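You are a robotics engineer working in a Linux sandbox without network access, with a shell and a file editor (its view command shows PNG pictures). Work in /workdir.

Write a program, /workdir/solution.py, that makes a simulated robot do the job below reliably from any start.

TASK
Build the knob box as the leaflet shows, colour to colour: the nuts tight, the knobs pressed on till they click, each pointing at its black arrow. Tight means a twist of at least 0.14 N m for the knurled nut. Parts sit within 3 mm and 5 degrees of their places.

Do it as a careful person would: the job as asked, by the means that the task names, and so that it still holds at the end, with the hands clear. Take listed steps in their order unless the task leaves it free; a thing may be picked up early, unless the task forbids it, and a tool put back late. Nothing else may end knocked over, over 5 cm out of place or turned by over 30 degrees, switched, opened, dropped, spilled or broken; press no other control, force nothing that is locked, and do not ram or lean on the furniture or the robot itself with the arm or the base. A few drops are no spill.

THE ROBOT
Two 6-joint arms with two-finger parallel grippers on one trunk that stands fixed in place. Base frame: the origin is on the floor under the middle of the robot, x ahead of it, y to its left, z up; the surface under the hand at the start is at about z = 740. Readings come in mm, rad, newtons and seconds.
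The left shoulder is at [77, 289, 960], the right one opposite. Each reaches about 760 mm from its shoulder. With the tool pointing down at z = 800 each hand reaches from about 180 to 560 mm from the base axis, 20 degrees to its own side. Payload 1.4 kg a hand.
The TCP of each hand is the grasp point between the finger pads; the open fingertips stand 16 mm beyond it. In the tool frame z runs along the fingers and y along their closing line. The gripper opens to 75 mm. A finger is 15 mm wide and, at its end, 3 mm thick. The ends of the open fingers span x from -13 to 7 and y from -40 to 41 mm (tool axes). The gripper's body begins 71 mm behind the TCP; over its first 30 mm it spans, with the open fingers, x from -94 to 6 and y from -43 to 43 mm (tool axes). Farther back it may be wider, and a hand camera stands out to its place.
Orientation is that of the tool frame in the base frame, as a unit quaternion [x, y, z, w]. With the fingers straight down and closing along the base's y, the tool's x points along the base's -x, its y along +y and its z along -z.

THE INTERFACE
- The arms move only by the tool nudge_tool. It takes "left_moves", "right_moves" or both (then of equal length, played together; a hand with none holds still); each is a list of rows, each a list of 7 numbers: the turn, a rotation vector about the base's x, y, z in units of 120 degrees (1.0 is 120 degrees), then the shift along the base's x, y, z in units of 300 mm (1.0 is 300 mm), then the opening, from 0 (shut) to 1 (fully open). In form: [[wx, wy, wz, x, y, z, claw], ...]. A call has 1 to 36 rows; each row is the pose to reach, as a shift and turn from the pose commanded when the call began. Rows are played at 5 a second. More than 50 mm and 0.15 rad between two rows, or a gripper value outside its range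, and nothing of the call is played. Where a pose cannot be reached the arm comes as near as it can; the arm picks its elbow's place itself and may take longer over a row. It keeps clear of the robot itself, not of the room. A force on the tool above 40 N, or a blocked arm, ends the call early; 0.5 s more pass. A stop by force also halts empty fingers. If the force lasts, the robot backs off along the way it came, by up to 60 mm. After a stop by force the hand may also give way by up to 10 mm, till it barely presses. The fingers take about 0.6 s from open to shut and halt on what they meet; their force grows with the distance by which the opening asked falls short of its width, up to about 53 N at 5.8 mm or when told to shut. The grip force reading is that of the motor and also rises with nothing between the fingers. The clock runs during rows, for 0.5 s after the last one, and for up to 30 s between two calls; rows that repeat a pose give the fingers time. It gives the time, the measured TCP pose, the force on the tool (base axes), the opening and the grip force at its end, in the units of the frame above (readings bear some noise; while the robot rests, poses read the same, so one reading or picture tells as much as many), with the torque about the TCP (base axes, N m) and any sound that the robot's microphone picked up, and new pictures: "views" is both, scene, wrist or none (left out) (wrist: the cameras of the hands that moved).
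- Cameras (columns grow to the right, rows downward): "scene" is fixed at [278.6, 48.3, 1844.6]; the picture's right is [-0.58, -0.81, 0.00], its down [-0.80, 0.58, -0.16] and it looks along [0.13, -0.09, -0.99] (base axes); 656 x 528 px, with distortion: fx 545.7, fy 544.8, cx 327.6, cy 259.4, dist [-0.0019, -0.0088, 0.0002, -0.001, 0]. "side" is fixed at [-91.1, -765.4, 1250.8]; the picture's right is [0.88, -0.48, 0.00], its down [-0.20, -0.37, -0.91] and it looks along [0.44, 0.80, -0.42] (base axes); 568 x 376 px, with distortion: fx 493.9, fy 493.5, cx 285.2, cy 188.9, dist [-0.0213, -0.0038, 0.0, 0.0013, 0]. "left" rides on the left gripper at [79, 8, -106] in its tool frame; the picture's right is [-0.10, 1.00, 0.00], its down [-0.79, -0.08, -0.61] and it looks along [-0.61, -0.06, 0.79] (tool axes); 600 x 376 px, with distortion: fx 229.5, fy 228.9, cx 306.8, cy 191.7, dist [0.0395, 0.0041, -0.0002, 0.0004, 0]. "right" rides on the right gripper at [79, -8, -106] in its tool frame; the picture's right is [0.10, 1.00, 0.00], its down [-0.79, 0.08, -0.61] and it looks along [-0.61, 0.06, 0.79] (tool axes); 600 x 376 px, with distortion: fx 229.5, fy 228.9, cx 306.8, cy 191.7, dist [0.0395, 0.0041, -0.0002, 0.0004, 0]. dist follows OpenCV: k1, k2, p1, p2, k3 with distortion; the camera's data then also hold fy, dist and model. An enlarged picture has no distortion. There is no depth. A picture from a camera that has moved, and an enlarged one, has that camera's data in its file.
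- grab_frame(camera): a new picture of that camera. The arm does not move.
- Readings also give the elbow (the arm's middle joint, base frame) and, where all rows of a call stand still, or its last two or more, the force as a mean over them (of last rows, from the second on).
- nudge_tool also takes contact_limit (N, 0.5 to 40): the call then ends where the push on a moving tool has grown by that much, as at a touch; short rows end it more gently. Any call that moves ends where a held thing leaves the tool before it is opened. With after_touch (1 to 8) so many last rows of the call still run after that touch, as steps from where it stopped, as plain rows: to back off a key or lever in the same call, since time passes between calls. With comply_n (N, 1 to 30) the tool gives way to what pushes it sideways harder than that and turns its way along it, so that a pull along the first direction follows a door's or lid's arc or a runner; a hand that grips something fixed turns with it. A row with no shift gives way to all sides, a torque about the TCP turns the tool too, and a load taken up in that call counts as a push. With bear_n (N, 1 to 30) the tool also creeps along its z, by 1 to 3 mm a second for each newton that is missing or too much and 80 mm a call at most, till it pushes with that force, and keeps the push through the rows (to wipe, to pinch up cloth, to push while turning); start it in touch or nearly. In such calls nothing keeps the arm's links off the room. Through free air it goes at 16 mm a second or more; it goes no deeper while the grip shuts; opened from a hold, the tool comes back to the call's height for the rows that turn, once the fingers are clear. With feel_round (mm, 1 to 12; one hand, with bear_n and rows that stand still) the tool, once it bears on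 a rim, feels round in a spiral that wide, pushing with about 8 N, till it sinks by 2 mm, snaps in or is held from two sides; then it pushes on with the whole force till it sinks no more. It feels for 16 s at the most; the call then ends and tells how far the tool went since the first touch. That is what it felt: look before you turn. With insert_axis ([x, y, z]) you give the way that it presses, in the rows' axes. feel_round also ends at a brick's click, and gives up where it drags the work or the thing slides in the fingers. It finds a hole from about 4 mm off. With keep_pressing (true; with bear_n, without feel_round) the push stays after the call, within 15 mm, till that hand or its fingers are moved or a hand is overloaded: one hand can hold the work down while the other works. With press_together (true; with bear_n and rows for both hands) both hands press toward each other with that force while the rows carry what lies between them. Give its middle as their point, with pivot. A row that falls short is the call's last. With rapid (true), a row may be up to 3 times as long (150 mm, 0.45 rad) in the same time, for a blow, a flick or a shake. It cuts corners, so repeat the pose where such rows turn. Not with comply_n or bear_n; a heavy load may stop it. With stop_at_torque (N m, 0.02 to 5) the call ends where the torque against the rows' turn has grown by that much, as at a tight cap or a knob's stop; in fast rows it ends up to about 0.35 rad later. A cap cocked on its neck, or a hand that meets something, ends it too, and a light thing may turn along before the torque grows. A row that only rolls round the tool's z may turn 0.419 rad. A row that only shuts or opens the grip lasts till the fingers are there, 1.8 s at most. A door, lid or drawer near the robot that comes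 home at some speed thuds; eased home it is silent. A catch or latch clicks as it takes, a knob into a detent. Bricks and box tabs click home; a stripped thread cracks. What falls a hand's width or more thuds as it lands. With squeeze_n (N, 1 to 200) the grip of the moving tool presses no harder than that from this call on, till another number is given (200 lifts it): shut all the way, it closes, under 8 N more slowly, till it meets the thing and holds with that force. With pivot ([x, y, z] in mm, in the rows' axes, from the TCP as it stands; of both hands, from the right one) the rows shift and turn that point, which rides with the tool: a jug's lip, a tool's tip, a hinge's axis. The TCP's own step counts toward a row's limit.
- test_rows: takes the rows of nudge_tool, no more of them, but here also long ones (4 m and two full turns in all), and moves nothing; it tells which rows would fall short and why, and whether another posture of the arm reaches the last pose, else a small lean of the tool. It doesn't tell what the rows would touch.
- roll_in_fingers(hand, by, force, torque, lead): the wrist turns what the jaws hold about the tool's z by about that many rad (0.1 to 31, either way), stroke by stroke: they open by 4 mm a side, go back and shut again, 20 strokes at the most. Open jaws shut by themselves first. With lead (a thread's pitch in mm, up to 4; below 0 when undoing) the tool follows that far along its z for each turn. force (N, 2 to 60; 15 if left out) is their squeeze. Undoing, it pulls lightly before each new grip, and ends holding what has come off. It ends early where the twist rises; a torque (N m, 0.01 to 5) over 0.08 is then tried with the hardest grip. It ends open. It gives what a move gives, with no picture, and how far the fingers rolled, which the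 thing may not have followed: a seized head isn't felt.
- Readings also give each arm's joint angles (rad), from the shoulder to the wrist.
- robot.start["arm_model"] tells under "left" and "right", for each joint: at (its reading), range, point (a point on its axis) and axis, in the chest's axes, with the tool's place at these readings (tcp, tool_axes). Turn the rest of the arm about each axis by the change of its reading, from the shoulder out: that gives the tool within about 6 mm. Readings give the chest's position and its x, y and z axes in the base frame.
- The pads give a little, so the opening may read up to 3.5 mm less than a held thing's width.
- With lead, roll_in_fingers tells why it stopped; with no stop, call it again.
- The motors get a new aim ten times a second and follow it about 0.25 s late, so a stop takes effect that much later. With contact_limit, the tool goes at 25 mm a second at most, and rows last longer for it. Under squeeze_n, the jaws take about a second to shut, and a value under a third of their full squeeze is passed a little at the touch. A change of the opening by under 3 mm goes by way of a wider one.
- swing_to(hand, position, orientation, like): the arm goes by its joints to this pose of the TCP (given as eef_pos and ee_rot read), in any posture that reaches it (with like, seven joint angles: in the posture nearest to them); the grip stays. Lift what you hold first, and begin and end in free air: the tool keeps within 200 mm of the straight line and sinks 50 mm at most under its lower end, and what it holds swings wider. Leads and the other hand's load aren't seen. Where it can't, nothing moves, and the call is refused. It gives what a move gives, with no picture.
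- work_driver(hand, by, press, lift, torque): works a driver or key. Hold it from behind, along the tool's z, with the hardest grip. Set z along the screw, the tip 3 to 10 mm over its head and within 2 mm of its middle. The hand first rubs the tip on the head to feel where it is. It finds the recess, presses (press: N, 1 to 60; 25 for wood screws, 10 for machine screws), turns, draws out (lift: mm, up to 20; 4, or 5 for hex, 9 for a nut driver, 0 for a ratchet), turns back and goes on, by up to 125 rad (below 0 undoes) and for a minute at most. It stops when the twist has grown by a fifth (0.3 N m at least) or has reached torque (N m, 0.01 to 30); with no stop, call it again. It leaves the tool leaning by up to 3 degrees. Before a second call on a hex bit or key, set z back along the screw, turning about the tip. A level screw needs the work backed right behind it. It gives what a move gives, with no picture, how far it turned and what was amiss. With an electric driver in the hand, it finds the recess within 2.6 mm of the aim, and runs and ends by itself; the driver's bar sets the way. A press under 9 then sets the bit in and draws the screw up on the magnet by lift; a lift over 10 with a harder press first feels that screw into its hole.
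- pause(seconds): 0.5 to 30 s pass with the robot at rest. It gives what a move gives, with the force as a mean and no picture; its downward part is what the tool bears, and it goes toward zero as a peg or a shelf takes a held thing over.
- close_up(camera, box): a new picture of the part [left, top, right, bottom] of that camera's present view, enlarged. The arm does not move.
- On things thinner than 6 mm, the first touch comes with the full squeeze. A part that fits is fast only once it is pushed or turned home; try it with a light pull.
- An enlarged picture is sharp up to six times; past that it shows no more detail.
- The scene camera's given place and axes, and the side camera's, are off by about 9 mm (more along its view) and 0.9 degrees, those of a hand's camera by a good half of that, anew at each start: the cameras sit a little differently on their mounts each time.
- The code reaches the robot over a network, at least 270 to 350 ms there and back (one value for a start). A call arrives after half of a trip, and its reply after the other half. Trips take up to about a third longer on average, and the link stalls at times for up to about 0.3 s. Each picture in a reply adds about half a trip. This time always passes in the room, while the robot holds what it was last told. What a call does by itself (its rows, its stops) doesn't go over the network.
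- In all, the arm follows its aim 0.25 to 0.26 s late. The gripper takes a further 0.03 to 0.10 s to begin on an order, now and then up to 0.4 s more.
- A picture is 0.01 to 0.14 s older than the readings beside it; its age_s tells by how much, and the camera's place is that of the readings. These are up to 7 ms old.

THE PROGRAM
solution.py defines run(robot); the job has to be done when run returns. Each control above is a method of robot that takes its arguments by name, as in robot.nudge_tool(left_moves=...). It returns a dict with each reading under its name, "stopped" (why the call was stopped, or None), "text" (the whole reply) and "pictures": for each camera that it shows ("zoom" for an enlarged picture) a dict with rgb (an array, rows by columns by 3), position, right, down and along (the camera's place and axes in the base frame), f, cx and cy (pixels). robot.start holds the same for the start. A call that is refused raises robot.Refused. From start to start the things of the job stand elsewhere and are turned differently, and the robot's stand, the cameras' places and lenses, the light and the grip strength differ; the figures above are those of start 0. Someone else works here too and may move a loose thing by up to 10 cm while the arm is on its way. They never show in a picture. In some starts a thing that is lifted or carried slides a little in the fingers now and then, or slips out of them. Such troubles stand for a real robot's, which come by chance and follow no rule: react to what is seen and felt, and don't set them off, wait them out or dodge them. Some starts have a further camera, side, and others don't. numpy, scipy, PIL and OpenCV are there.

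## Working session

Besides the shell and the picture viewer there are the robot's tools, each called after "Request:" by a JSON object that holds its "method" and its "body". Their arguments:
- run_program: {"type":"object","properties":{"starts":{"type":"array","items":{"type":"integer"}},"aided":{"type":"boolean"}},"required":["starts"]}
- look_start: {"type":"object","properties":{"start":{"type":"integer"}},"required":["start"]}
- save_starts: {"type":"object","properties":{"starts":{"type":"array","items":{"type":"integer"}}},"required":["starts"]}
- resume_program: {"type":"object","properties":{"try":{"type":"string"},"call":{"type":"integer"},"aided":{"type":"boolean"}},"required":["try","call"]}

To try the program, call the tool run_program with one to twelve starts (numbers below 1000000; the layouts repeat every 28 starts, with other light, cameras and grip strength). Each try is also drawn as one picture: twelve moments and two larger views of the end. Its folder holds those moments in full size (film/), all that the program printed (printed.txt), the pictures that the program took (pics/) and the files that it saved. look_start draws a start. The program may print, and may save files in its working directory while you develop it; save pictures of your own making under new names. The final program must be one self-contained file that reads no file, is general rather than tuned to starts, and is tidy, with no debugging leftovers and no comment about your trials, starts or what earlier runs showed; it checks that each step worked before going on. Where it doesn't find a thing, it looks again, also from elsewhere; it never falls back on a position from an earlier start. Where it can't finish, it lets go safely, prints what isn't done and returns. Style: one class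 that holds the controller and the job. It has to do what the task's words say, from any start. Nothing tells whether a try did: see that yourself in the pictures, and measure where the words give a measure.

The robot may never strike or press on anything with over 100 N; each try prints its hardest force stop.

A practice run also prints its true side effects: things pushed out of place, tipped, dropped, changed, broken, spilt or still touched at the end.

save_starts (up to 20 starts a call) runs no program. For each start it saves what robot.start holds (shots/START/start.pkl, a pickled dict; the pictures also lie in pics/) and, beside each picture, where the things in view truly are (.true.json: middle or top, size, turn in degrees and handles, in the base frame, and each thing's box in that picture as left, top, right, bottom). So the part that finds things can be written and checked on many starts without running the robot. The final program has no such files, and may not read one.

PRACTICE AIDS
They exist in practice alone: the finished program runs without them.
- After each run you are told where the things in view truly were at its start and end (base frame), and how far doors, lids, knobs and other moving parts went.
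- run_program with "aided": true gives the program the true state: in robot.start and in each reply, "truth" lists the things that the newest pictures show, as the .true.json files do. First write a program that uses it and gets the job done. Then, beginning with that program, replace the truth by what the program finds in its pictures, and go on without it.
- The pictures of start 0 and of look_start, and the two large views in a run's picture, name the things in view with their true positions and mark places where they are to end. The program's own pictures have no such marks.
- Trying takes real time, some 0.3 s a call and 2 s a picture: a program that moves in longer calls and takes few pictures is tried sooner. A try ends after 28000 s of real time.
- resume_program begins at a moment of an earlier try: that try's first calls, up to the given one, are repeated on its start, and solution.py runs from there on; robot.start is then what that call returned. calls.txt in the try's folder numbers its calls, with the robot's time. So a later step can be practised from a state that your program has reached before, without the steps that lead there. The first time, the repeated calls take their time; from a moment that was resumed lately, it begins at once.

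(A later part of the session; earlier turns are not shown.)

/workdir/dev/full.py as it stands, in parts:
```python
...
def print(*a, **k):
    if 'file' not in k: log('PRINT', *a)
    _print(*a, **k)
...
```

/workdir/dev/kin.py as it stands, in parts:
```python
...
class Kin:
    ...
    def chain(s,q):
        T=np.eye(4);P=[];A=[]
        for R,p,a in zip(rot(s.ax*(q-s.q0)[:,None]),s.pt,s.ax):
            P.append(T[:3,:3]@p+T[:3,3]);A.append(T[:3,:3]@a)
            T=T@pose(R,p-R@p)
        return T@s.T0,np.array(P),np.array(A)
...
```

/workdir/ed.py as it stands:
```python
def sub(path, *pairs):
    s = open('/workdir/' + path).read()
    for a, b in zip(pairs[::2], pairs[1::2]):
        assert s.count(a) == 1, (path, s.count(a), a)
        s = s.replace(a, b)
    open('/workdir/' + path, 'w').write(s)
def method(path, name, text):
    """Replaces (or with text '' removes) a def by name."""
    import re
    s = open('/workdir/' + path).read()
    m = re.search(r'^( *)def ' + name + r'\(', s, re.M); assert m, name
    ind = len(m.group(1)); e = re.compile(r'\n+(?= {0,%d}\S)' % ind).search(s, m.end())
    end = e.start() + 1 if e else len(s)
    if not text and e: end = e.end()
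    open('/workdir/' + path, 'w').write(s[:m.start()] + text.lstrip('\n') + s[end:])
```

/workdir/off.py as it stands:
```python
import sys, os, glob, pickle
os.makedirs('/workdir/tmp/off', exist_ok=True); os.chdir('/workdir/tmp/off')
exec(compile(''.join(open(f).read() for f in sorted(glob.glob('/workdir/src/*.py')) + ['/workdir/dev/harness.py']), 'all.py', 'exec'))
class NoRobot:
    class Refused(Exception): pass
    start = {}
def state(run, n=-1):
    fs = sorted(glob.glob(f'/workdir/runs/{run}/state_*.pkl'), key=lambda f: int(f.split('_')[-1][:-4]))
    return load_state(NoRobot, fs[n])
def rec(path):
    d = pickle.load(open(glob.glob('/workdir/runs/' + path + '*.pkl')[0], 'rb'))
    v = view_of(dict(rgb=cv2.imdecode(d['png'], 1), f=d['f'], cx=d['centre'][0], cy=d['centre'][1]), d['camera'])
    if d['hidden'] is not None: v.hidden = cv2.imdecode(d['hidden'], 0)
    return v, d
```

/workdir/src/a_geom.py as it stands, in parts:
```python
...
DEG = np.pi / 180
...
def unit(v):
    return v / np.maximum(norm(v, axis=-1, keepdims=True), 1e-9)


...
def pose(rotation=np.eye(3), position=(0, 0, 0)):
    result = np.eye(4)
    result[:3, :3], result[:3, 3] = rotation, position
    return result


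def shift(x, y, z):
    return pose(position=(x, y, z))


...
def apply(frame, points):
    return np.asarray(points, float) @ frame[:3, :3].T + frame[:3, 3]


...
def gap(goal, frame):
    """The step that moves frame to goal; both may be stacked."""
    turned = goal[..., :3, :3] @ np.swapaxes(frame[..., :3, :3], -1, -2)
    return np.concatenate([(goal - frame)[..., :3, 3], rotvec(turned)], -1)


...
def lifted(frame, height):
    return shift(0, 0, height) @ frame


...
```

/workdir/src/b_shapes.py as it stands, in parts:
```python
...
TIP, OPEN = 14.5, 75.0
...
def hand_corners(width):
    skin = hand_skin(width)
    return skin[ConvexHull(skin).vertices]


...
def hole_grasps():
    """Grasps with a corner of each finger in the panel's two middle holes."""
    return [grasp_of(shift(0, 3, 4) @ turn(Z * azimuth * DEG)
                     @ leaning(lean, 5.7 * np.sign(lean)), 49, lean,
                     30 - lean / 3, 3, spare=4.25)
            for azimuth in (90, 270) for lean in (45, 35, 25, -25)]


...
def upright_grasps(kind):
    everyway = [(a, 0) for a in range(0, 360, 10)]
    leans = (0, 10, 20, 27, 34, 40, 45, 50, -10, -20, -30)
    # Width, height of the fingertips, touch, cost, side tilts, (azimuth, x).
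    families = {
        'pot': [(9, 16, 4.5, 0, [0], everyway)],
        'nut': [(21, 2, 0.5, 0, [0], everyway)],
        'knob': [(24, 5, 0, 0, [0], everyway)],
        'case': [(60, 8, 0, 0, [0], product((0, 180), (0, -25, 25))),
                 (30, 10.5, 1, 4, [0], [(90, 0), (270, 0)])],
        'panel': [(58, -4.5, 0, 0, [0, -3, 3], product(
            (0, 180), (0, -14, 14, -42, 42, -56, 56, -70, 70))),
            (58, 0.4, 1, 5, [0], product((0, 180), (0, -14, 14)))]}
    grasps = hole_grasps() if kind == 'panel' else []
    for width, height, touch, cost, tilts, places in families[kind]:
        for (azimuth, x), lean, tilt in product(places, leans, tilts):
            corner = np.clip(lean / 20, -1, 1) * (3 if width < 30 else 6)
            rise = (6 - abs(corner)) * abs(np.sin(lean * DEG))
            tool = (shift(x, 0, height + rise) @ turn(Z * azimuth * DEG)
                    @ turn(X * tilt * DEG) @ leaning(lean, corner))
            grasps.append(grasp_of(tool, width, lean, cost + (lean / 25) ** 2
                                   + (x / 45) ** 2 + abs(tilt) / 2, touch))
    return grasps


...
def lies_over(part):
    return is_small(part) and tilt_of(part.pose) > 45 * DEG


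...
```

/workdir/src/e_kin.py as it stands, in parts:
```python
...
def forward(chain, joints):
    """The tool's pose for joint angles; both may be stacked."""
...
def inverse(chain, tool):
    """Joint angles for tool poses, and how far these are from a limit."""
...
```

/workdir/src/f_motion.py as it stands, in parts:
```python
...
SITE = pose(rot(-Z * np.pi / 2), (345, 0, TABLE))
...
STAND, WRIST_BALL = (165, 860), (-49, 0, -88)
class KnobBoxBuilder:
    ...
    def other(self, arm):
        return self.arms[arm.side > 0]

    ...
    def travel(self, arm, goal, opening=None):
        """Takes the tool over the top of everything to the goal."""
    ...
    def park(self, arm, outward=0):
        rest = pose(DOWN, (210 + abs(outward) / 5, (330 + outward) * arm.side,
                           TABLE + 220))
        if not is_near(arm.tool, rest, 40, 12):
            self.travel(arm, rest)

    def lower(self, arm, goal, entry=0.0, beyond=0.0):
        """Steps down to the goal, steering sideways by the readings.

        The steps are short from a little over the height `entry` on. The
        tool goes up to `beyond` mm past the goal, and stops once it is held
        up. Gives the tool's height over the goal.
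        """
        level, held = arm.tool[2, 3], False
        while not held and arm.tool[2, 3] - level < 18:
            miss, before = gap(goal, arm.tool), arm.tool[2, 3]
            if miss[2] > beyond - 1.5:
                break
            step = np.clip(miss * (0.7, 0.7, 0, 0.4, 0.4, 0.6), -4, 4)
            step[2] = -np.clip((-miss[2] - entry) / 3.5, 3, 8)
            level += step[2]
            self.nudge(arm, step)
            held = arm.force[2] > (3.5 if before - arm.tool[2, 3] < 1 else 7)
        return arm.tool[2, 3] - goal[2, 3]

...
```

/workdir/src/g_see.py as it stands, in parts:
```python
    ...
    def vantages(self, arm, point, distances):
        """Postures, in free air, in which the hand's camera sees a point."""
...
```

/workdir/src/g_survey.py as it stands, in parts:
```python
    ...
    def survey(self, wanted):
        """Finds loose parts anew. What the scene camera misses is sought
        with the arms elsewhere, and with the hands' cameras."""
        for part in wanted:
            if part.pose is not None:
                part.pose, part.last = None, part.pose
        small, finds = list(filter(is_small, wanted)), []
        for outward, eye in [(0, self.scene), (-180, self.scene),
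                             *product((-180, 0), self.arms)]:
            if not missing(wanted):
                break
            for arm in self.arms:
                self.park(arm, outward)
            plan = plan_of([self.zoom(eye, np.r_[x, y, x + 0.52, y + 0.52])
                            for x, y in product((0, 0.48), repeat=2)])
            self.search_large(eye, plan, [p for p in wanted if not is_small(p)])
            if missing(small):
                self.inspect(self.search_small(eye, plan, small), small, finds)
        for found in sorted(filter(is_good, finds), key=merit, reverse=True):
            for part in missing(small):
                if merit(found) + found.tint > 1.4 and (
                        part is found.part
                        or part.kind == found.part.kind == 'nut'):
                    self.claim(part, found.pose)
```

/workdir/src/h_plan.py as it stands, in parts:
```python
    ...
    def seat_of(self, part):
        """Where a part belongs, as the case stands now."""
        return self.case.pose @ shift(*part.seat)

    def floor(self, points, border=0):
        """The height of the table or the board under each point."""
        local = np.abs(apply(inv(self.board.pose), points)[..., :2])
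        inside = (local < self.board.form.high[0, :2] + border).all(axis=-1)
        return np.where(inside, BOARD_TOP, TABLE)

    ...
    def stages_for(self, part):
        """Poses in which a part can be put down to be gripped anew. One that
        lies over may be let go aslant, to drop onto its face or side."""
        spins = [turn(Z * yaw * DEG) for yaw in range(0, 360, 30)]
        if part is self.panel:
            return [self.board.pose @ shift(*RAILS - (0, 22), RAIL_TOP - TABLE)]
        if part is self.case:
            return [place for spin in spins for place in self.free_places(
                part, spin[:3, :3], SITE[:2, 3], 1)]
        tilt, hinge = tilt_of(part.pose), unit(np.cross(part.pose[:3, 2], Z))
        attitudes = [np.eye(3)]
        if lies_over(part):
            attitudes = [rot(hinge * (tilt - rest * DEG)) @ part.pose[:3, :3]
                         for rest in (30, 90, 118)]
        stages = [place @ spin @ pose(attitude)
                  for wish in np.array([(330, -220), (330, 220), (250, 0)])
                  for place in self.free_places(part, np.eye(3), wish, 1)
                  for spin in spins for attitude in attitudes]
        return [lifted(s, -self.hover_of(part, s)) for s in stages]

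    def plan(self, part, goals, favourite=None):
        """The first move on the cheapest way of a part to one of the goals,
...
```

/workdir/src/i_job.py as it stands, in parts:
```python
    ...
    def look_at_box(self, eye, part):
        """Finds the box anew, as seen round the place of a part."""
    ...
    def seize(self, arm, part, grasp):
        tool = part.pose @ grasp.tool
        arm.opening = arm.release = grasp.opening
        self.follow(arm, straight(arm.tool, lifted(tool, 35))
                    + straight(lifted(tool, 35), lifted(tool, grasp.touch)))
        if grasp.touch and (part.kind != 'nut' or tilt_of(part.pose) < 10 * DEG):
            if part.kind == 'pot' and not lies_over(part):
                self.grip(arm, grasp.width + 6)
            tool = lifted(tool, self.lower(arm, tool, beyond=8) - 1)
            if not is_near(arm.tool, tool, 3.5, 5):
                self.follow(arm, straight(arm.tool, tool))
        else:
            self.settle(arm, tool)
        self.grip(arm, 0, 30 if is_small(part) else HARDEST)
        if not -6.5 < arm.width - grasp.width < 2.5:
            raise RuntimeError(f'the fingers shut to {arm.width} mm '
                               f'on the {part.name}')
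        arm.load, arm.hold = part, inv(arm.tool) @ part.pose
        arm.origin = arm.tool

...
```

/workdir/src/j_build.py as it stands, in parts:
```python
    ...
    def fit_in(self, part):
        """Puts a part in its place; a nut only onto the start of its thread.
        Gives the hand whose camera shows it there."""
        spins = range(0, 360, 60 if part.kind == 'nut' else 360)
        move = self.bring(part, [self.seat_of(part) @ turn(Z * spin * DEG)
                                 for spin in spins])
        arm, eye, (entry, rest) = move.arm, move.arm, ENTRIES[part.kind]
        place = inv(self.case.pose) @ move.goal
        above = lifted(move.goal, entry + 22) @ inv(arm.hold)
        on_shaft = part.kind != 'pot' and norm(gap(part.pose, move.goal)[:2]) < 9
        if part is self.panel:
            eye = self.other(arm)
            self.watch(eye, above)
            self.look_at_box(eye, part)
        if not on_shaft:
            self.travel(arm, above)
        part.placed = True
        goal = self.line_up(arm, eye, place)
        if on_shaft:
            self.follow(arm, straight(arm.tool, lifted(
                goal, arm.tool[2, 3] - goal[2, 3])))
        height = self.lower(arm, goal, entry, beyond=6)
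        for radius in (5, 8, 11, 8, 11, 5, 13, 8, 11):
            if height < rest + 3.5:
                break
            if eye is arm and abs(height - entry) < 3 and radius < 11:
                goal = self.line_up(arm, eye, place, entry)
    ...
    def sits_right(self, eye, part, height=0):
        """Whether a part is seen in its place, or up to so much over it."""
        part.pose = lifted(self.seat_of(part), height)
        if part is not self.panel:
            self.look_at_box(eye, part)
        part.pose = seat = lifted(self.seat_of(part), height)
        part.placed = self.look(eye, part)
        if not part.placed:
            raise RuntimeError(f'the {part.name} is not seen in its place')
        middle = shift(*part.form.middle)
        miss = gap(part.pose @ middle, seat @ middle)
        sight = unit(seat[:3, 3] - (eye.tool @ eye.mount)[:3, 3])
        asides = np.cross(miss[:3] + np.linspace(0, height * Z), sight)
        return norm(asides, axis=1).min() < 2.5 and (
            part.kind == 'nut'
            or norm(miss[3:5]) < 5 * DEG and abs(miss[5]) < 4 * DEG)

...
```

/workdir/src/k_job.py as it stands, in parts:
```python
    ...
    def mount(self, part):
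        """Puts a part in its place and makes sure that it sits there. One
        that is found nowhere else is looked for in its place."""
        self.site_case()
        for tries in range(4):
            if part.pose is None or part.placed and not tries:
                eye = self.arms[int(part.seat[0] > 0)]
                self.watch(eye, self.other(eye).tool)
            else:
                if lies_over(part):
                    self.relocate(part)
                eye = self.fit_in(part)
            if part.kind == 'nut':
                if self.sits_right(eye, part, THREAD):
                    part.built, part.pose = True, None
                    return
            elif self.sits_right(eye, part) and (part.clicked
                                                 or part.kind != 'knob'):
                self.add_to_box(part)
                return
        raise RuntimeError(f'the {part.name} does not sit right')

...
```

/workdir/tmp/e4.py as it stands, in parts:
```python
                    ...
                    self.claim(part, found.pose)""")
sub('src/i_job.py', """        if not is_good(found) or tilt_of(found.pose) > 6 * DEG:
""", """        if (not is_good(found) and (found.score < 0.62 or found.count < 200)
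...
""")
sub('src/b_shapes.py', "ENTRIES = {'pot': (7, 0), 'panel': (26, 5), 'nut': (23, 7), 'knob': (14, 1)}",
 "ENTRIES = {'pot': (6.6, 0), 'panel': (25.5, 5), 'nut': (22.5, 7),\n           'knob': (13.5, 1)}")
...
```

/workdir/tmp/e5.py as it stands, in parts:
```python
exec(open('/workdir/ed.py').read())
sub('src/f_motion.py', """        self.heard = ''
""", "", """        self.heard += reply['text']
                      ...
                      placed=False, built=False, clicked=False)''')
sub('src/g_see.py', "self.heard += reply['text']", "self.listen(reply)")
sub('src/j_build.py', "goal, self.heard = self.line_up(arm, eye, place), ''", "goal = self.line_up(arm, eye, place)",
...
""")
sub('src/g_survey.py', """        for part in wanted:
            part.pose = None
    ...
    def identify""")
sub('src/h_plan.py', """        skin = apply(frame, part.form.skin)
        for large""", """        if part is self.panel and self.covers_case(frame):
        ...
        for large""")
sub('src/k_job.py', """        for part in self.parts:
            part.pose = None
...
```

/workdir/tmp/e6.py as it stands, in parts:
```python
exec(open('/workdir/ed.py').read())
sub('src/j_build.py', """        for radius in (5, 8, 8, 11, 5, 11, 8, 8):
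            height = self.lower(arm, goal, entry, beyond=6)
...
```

```bash
cd /workdir && export OMP_NUM_THREADS=1 OPENBLAS_NUM_THREADS=1 && cat > tmp/w.py <<'EOF'
exec(open('/workdir/off.py').read())
for run, name, w in (('033_start57', '0329', 1), ('033_start62', '0121', 1), ('033_start57', '0309', 0), ('033_start62', '0086', 0), ('033_start57', '0352', 1), ('033_start57', '0383', 1), ('033_start62', '0170', 1)):
    b = state(run); worker = b.arms[w]; arm = b.other(worker)
    W = lifted(rec(run + '/ov/' + name)[0].camera @ inv(worker.mount), -45)
    print(run, name, W[:3, 3], 'x axis', W[:3, 0], inverse(worker.chain, W)[0] / DEG, worker.chain.wrist, worker.chain.links)
    point = np.array([340, 50 * arm.side, 775.])
    for _ in range(3):
        q = b.vantages(arm, point, (280, 360)); T = forward(arm.chain, q)
        c = hand_corners(OPEN); c2 = np.vstack([c, [(0, 0, -150), (0, 0, -200), (0, 0, -250)]])
        r1 = np.array([norm(apply(t, c)[:, None] - apply(W, c), axis=2).min() for t in T]); r2 = np.array([norm(apply(t, c2)[:, None] - apply(W, c2), axis=2).min() for t in T])
        i = (np.minimum(r1, 110) - 30 * abs(q[:, 5])).argmax(); j = (np.minimum(r2, 150) - 30 * abs(q[:, 5])).argmax()
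        print('   old', T[i][:3, 3], r1[i].round(), r2[i].round(), norm(apply(T[i], WRIST_BALL) - apply(W, WRIST_BALL)).round(), ' new', T[j][:3, 3], r1[j].round(), r2[j].round(), q[j, 5].round(1), r2.max().round())
EOF
python3 tmp/w.py; ./lg 033_start57 600 | grep "arm near" | head -1; ./lg 033_start57 200 | sed -n '/STEP survey_all/,/STEP prepare/p' | cut -c1-330
```

```text
033_start57 0329 [342.7  19.4 774.8] x axis [ 0. -1.  0.] [ 52.9  51.3  77.3  48.8  89.8 -34.9] [ -44.3   -0.1 -168. ] [ 20.  +40.9j  23.5+263.j  251.8 -16.1j   0.1 -73.9j]
   old [301.2 173.6 954.7] 120.0 120.0 231.0  new [307.6 220.2 946.5] 143.0 143.0 -0.2 143.0
   old [261.2 149.  980.3] 138.0 95.0 246.0  new [274.7 212.1 937.4] 133.0 133.0 0.2 136.0
   old [299.4  68.3 977.5] 120.0 52.0 213.0  new [312.4 196.8 959.1] 136.0 136.0 -0.1 140.0
033_start62 0121 [349.6   4.9 772.9] x axis [ 0. -1. -0.] [ 50.1  52.1  77.   51.5  90.2 -42.5] [ -44.     0.5 -167. ] [ 20.  +40.9j  73.5+253.6j 252.2  -4.j    0.3 -74.j ]
   old [257.5 125.2 962.5] 127.0 93.0 233.0  new [307.3 211.1 926.9] 137.0 137.0 0.2 137.0
   old [300.5  81.7 976.9] 130.0 36.0 214.0  new [322.  182.7 955.9] 138.0 138.0 0.2 138.0
   old [269.4 108.5 980.6] 138.0 75.0 235.0  new [297.2 220.1 910.5] 134.0 134.0 0.2 135.0
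033_start57 0309 [540.1  82.2 762.6] x axis [-0.   0.9 -0.3] [ 23.2  66.5  50.3  53.4  70.8 -69.4] [ -43.9   -0.4 -166.6] [ 20.  +40.9j  52. +258.8j 252.1  -9.4j   0.4 -74.j ]
   old [356.2 -88.1 944.8] 170.0 170.0 262.0  new [356.2 -88.1 944.8] 170.0 170.0 -0.0 293.0
   old [313.7 -64.3 987.2] 214.0 214.0 310.0  new [313.7 -64.3 987.2] 214.0 214.0 0.0 300.0
   old [ 286.1 -167.9  932.1] 267.0 267.0 392.0  new [ 286.1 -167.9  932.1] 267.0 267.0 0.0 297.0
033_start62 0086 [588.4  15.5 776.7] x axis [-0.7 -0.  -0.7] [ 32.8  62.5  64.3  14.5 112.2  23. ] [ -43.6   -0.2 -166.6] [ 20.  +40.9j  64.5+256.j  251.6 +18.4j   0.2 -74.j ]
   old [ 330.3 -158.3  969.9] 241.0 158.0 328.0  new [ 330.3 -158.3  969.9] 241.0 158.0 -0.0 239.0
   old [ 338.5 -171.4  922.9] 215.0 164.0 320.0  new [ 338.5 -171.4  922.9] 215.0 164.0 -0.0 238.0
   old [ 294.7 -172.3  916.2] 236.0 186.0 362.0  new [ 294.7 -172.3  916.2] 236.0 186.0 0.0 226.0
033_start57 0352 [339.6  -9.8 773.3] x axis [-0.1 -1.  -0. ] [ 50.6  45.8  87.9  42.8  90.1 -32.4] [ -44.3   -0.1 -168. ] [ 20.  +40.9j  23.5+263.j  251.8 -16.1j   0.1 -73.9j]
   old [282.2 144.3 941.5] 116.0 107.0 225.0  new [285.5 230.2 925.6] 160.0 160.0 0.1 163.0
   old [261.2 149.  980.3] 154.0 117.0 261.0  new [294.9 177.5 977.3] 160.0 153.0 0.1 158.0
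   old [295.4  39.  977.9] 120.0 49.0 213.0  new [312.4 196.8 959.1] 156.0 156.0 -0.1 161.0
033_start57 0383 [334.8   8.2 772. ] x axis [-0.1 -1.   0. ] [ 52.8  49.1  82.1  46.2  90.6 -30.5] [ -44.3   -0.1 -168. ] [ 20.  +40.9j  23.5+263.j  251.8 -16.1j   0.1 -73.9j]
   old [292.6 124.2 956.8] 112.0 53.0 212.0  new [307.6 220.2 946.5] 151.0 151.0 -0.2 151.0
   old [261.2 149.  980.3] 145.0 99.0 252.0  new [274.7 212.1 937.4] 141.0 141.0 0.2 145.0
   old [299.4  68.3 977.5] 123.0 44.0 215.0  new [312.4 196.8 959.1] 145.0 145.0 -0.1 147.0
033_start62 0170 [329.3  -9.6 774.9] x axis [-0. -1. -0.] [ 51.   46.8  86.6  46.8  90.9 -39.5] [ -44.     0.5 -167. ] [ 20.  +40.9j  73.5+253.6j 252.2  -4.j    0.3 -74.j ]
   old [257.5 125.2 962.5] 127.0 82.0 230.0  new [307.3 211.1 926.9] 146.0 146.0 0.2 146.0
   old [300.5  81.7 976.9] 132.0 18.0 212.0  new [322.  182.7 955.9] 149.0 149.0 0.2 149.0
   old [269.4 108.5 980.6] 138.0 60.0 231.0  new [297.2 220.1 910.5] 143.0 143.0 0.2 145.0
[335 576] NOTE nudge_tool ['left hand out of reach, approached as far as the arm can: row 8 (row 8: the arm would meet the other arm; short by 18.0 mm and 0.035 rad)', 'stopped in row 8 (left hand): the arm was blocked (arm near the other arm); the commanded pose is now the measured one']
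[40 113] STEP survey_all 
[40 113] survey 
[72 151] travel right [313.4 -158.4 888.9] miss [0.2 -0.8 0.2 -0.1 -0.1 0.]
[74 154] travel right [414.6 -20.9 856.5] miss [-0.1 -0.8 0.6 0.3 0.1 -0.2]
[76 163] travel right [359.2 -4.5 877.7] miss [-0.1 0.9 3.9 0.1 -0.2 -0.]
[78 172] NOTE nudge_tool ['left hand out of reach, approached as far as the arm can: row 7 (row 7: the arm would meet the other arm; short by 17.0 mm and 0.0 rad)']
[79 173] ERR travel the left arm fell short
[79 173] PRINT Mishap: the left arm fell short
[79 173] withdraw 
[80 176] travel left [210. 330. 960.] miss [-1.8 0.4 0.9 -0. 0.1 -0.1]
[81 179] travel right [210. -330. 960.] miss [0.2 0.2 -0.8 -0.1 0.1 -0.4]
[81 179] survey 
[112 213] travel right [313.8 -134.2 872.4] miss [-0.7 -1.4 1.6 -0.2 0.1 0.2]
[114 216] travel right [348.6 13.3 874.2] miss [-0.3 -0.8 0.3 0. -0. -0.1]
[116 224] NOTE nudge_tool ['left hand out of reach, approached as far as the arm can: row 5 (row 5: the arm would meet the other arm; short by 25.0 mm and 0.0 rad)']
[117 225] ERR travel the left arm fell short
[117 225] PRINT Mishap: the left arm fell short
[117 225] withdraw 
[118 227] travel left [210. 330. 960.] miss [0.4 -1.5 -1.3 0.1 0.1 0.]
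[119 230] travel right [210. -330. 960.] miss [0.4 -0. -1.9 0.1 0.1 -0.6]
[119 230] survey 
[150 265] travel right [359.3 -205.5 860.3] miss [-0.1 -1.2 2. 0. 0.1 0.1]
[152 268] travel right [420.1 -52.3 870.4] miss [1.7 -0.2 -0.6 0.3 0.1 0.2]
[154 278] travel left [246. 150. 960.] miss [0.3 -1.6 0.4 -0.4 -0. -0.1]
[155 280] travel right [246. -150. 960.] miss [3.1 -1. 0.8 0.1 0.2 -0.]
[160 280] SURVEY case 409 61 y84 t1; red pot 393 427 y32 t23; yellow pot 621 302 y-48 t1; green pot 616 136 y49 t1; blue pot 499 398 y37 t0; panel 541 69 y-89 t1; red nut 414 316 y-0 t1; yellow nut 49
[160 280] CHECK 41 calls ok red pot [395.0, 426.0, 764.0] t23
[160 280] survey 
[161 291] travel left [210. 330. 960.] miss [-2. 1.1 -0.1 0. -0. 0.1]
[162 293] travel right [210. -330. 960.] miss [0.4 -0.4 -2.3 0.2 0.2 -0.3]
[193 327] travel right [314. -139.6 867.9] miss [1.1 0.5 3. 0.1 0.1 0.2]
[195 331] travel right [440.4 -65.8 868.7] miss [1. -0.3 -1.6 0.4 0.4 -0.1]
[197 339] travel left [246. 150. 960.] miss [2.4 2.5 1. 0.1 -0.2 -0.]
[198 342] travel right [246. -150. 960.] miss [-2.6 -2.6 0.7 0.1 0.3 -0.1]
[203 342] SURVEY case 409 61 y84 t1; red pot 393 427 y32 t23; yellow pot 621 302 y-48 t1; green pot 616 136 y49 t1; blue pot 499 398 y37 t0; panel 541 69 y-89 t1; red nut 414 316 y-0 t1; yellow nut 49
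[203 342] CHECK 43 calls ok red pot [395.0, 426.0, 764.0] t23
[204 352] STATE survey_all real 687s cpu 149s
[204 352] STEP prepare_case 
```

```bash
cd /workdir && export OMP_NUM_THREADS=1 OPENBLAS_NUM_THREADS=1 && python3 - <<'EOF'
from ed import *
sub('src/b_shapes.py', '''np.sign(lean)), 49, lean,
                     30 - lean / 3, 3, spare=4.25)''', '''np.sign(lean)), 48, lean,
                     30 - lean / 3, 3, spare=5.25)''',
'''            (0, 180), (0, -14, 14, -42, 42, -56, 56, -70, 70))),
            (58, 0.4, 1, 5, [0], product((0, 180), (0, -14, 14)))]}''',
'''            (0, 180), (0, -14, 14, -42, 42, -56, 56, -70, 70)))]}''')
sub('src/f_motion.py', '''    def lower(self''', '''    def park_both(self, outward=0):
        """Parks the arms, the one that is nearer to the middle first."""
        for arm in sorted(self.arms, key=lambda arm: arm.tool[1, 3] * arm.side):
            self.park(arm, outward)

    def lower(self''')
sub('src/g_see.py', '''        for arm in self.arms:
            self.park(arm)
''', '''        self.park_both()
''')
sub('src/g_survey.py', '''            for arm in self.arms:
                self.park(arm, outward)
''', '''            self.park_both(outward)
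''')
method('src/i_job.py', 'watch', '''
    def watch(self, arm, *stops):
        """Turns a hand's camera on the box, clear of the other hand and its
        wrist, both where it is and at the stops that it is bound for."""
        point = self.case.pose[:3, 3] + (0, 50 * arm.side, 35)
        postures = self.vantages(arm, point, (280, 360))
        corners = np.vstack([hand_corners(OPEN), arm.chain.wrist,
                             arm.chain.wrist - 70 * Z])
        taken = np.vstack([apply(tool, corners)
                           for tool in (self.other(arm).tool, *stops)])
        rooms = [norm(apply(tool, corners)[:, None] - taken, axis=2).min()
                 for tool in forward(arm.chain, postures)]
        worth = np.minimum(rooms, 150) - 30 * np.abs(postures[:, 5])
        self.travel(arm, forward(arm.chain, postures[worth.argmax()]), OPEN)
''')
sub('src/h_plan.py', '''    def floor(self''', '''    def offset_of(self, part):
        """How far a part is from its place, seen from above."""
        return norm(gap(part.pose, self.seat_of(part))[:2])

    def floor(self''')
sub('src/j_build.py', "norm(gap(part.pose, move.goal)[:2]) < 9", "self.offset_of(part) < 9",
'''            self.look_at_box(eye, part)
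        if not on_shaft:
            self.travel(arm, above)
''', '''        if not on_shaft:
            if eye is not arm:
                self.look_at_box(eye, part)
            self.travel(arm, above)
''',
'''        sight = unit(seat''', '''        if part is self.panel:
            # It hides the case, but only on the shafts can it lie so low.
            return miss[2] < 5 and norm(miss[:2]) < 20 and norm(miss[3:5]) < 3 * DEG
        sight = unit(seat''')
sub('src/k_job.py', "self.watch(eye, self.other(eye).tool)", "self.watch(eye)",
'''                if lies_over(part):
''', '''                if lies_over(part) or (part is self.panel
                                       and 9 < self.offset_of(part) < 50):
''')
sub('src/i_job.py', "if not -6.5 < arm.width - grasp.width < 2.5:", "if not -6.5 < arm.width - grasp.width < 2.5 + 2 * lies_over(part):")
sub('dry.py', "== 49", "== 48")
EOF
cat > tmp/pp.py <<'EOF'
exec(open('/workdir/off.py').read())
b = state('032_start64', 5); b.case.pose = SITE
print([p.name for p in b.parts if p.built])
for x in (543, 560, 580, 590, 597, 604, 615):
    o = []
    for y in (-35, 15, 65, 115):
        b.panel.pose = pose(SITE[:3, :3], (x, y, 757)); b.board.pose = b.panel.pose @ shift(0, 12, -17)
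        for p in b.nuts + b.knobs: p.pose = None
        try:
            m = b.plan(b.panel, [b.seat_of(b.panel)]); o.append(f'{m.arm.name[0]}{m.grasp.lean} w{m.grasp.width} x{m.grasp.tool[0, 3]:.0f} {m.final} m{inverse(m.arm.chain, b.panel.pose @ m.grasp.tool)[1]:.2f}')
        except RuntimeError: o.append('none')
    print(x, o)
EOF
python3 tmp/pp.py
```

```text
['red pot', 'yellow pot']
543 ['r27 w58 x15 True m0.22', 'l27 w58 x-43 True m0.26', 'l27 w58 x-15 True m0.32', 'l20 w58 x1 True m0.31']
560 ['r34 w58 x45 True m0.25', 'l40 w58 x-19 True m0.23', 'l34 w58 x-17 True m0.26', 'l27 w58 x-15 True m0.28']
580 ['r40 w58 x19 True m0.19', 'l40 w58 x-47 True m0.23', 'l34 w58 x-45 True m0.25', 'l27 w58 x-15 True m0.22']
590 ['r45 w58 x48 True m0.20', 'l45 w58 x-48 True m0.19', 'l45 w58 x-20 True m0.22', 'l40 w58 x-19 True m0.23']
597 ['r50 w58 x49 False m0.17', 'l50 w58 x-49 False m0.17', 'l45 w58 x-62 True m0.18', 'l45 w58 x-20 True m0.18']
604 ['r45 w48 x-0 False m0.50', 'l45 w48 x-0 False m0.44', 'l45 w48 x-0 False m0.58', 'l45 w48 x-0 False m0.69']
615 ['r45 w48 x-0 False m0.44', 'l45 w48 x-0 False m0.38', 'l45 w48 x-0 False m0.53', 'l45 w48 x-0 False m0.64']
```

```bash
cd /workdir && export OMP_NUM_THREADS=1 OPENBLAS_NUM_THREADS=1 && python3 - <<'EOF'
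from ed import *
sub('src/b_shapes.py', '30 - lean / 3', '12 - lean / 5')
EOF
python3 tmp/pp.py | tail -4; python3 dry.py 3 13; ./mk ""
```

```text
590 ['r45 w58 x48 True m0.20', 'l45 w58 x-48 True m0.19', 'l45 w58 x-20 True m0.22', 'l40 w58 x-19 True m0.23']
597 ['r45 w48 x-0 False m0.53', 'l45 w48 x-0 False m0.47', 'l45 w58 x-62 True m0.18', 'l45 w58 x-20 True m0.18']
604 ['r45 w48 x-0 False m0.50', 'l45 w48 x-0 False m0.44', 'l45 w48 x-0 False m0.58', 'l45 w48 x-0 False m0.69']
615 ['r45 w48 x-0 False m0.44', 'l45 w48 x-0 False m0.38', 'l45 w48 x-0 False m0.53', 'l45 w48 x-0 False m0.64']
3 rpot:l40> rpot:l0 ypot:l20 gpot:l0 bpot:l20 panel:r27 rnut:l0 ynut:l0 gnut:r0 bnut:r0 rknob:r10 yknob:r0 gknob:r20> gknob:r0 bknob:r0 7s
13 case:l0> case:r0 rpot:r20 ypot:l45> ypot:l0 gpot:l27 bpot:l10 panel:l45 rnut:l0 ynut:l350 ynut:l0 gnut:r0 bnut:r27> bnut:r0 rknob:r0 yknob:r10 gknob:r0 bknob:r0 8s
2231 solution.py
```

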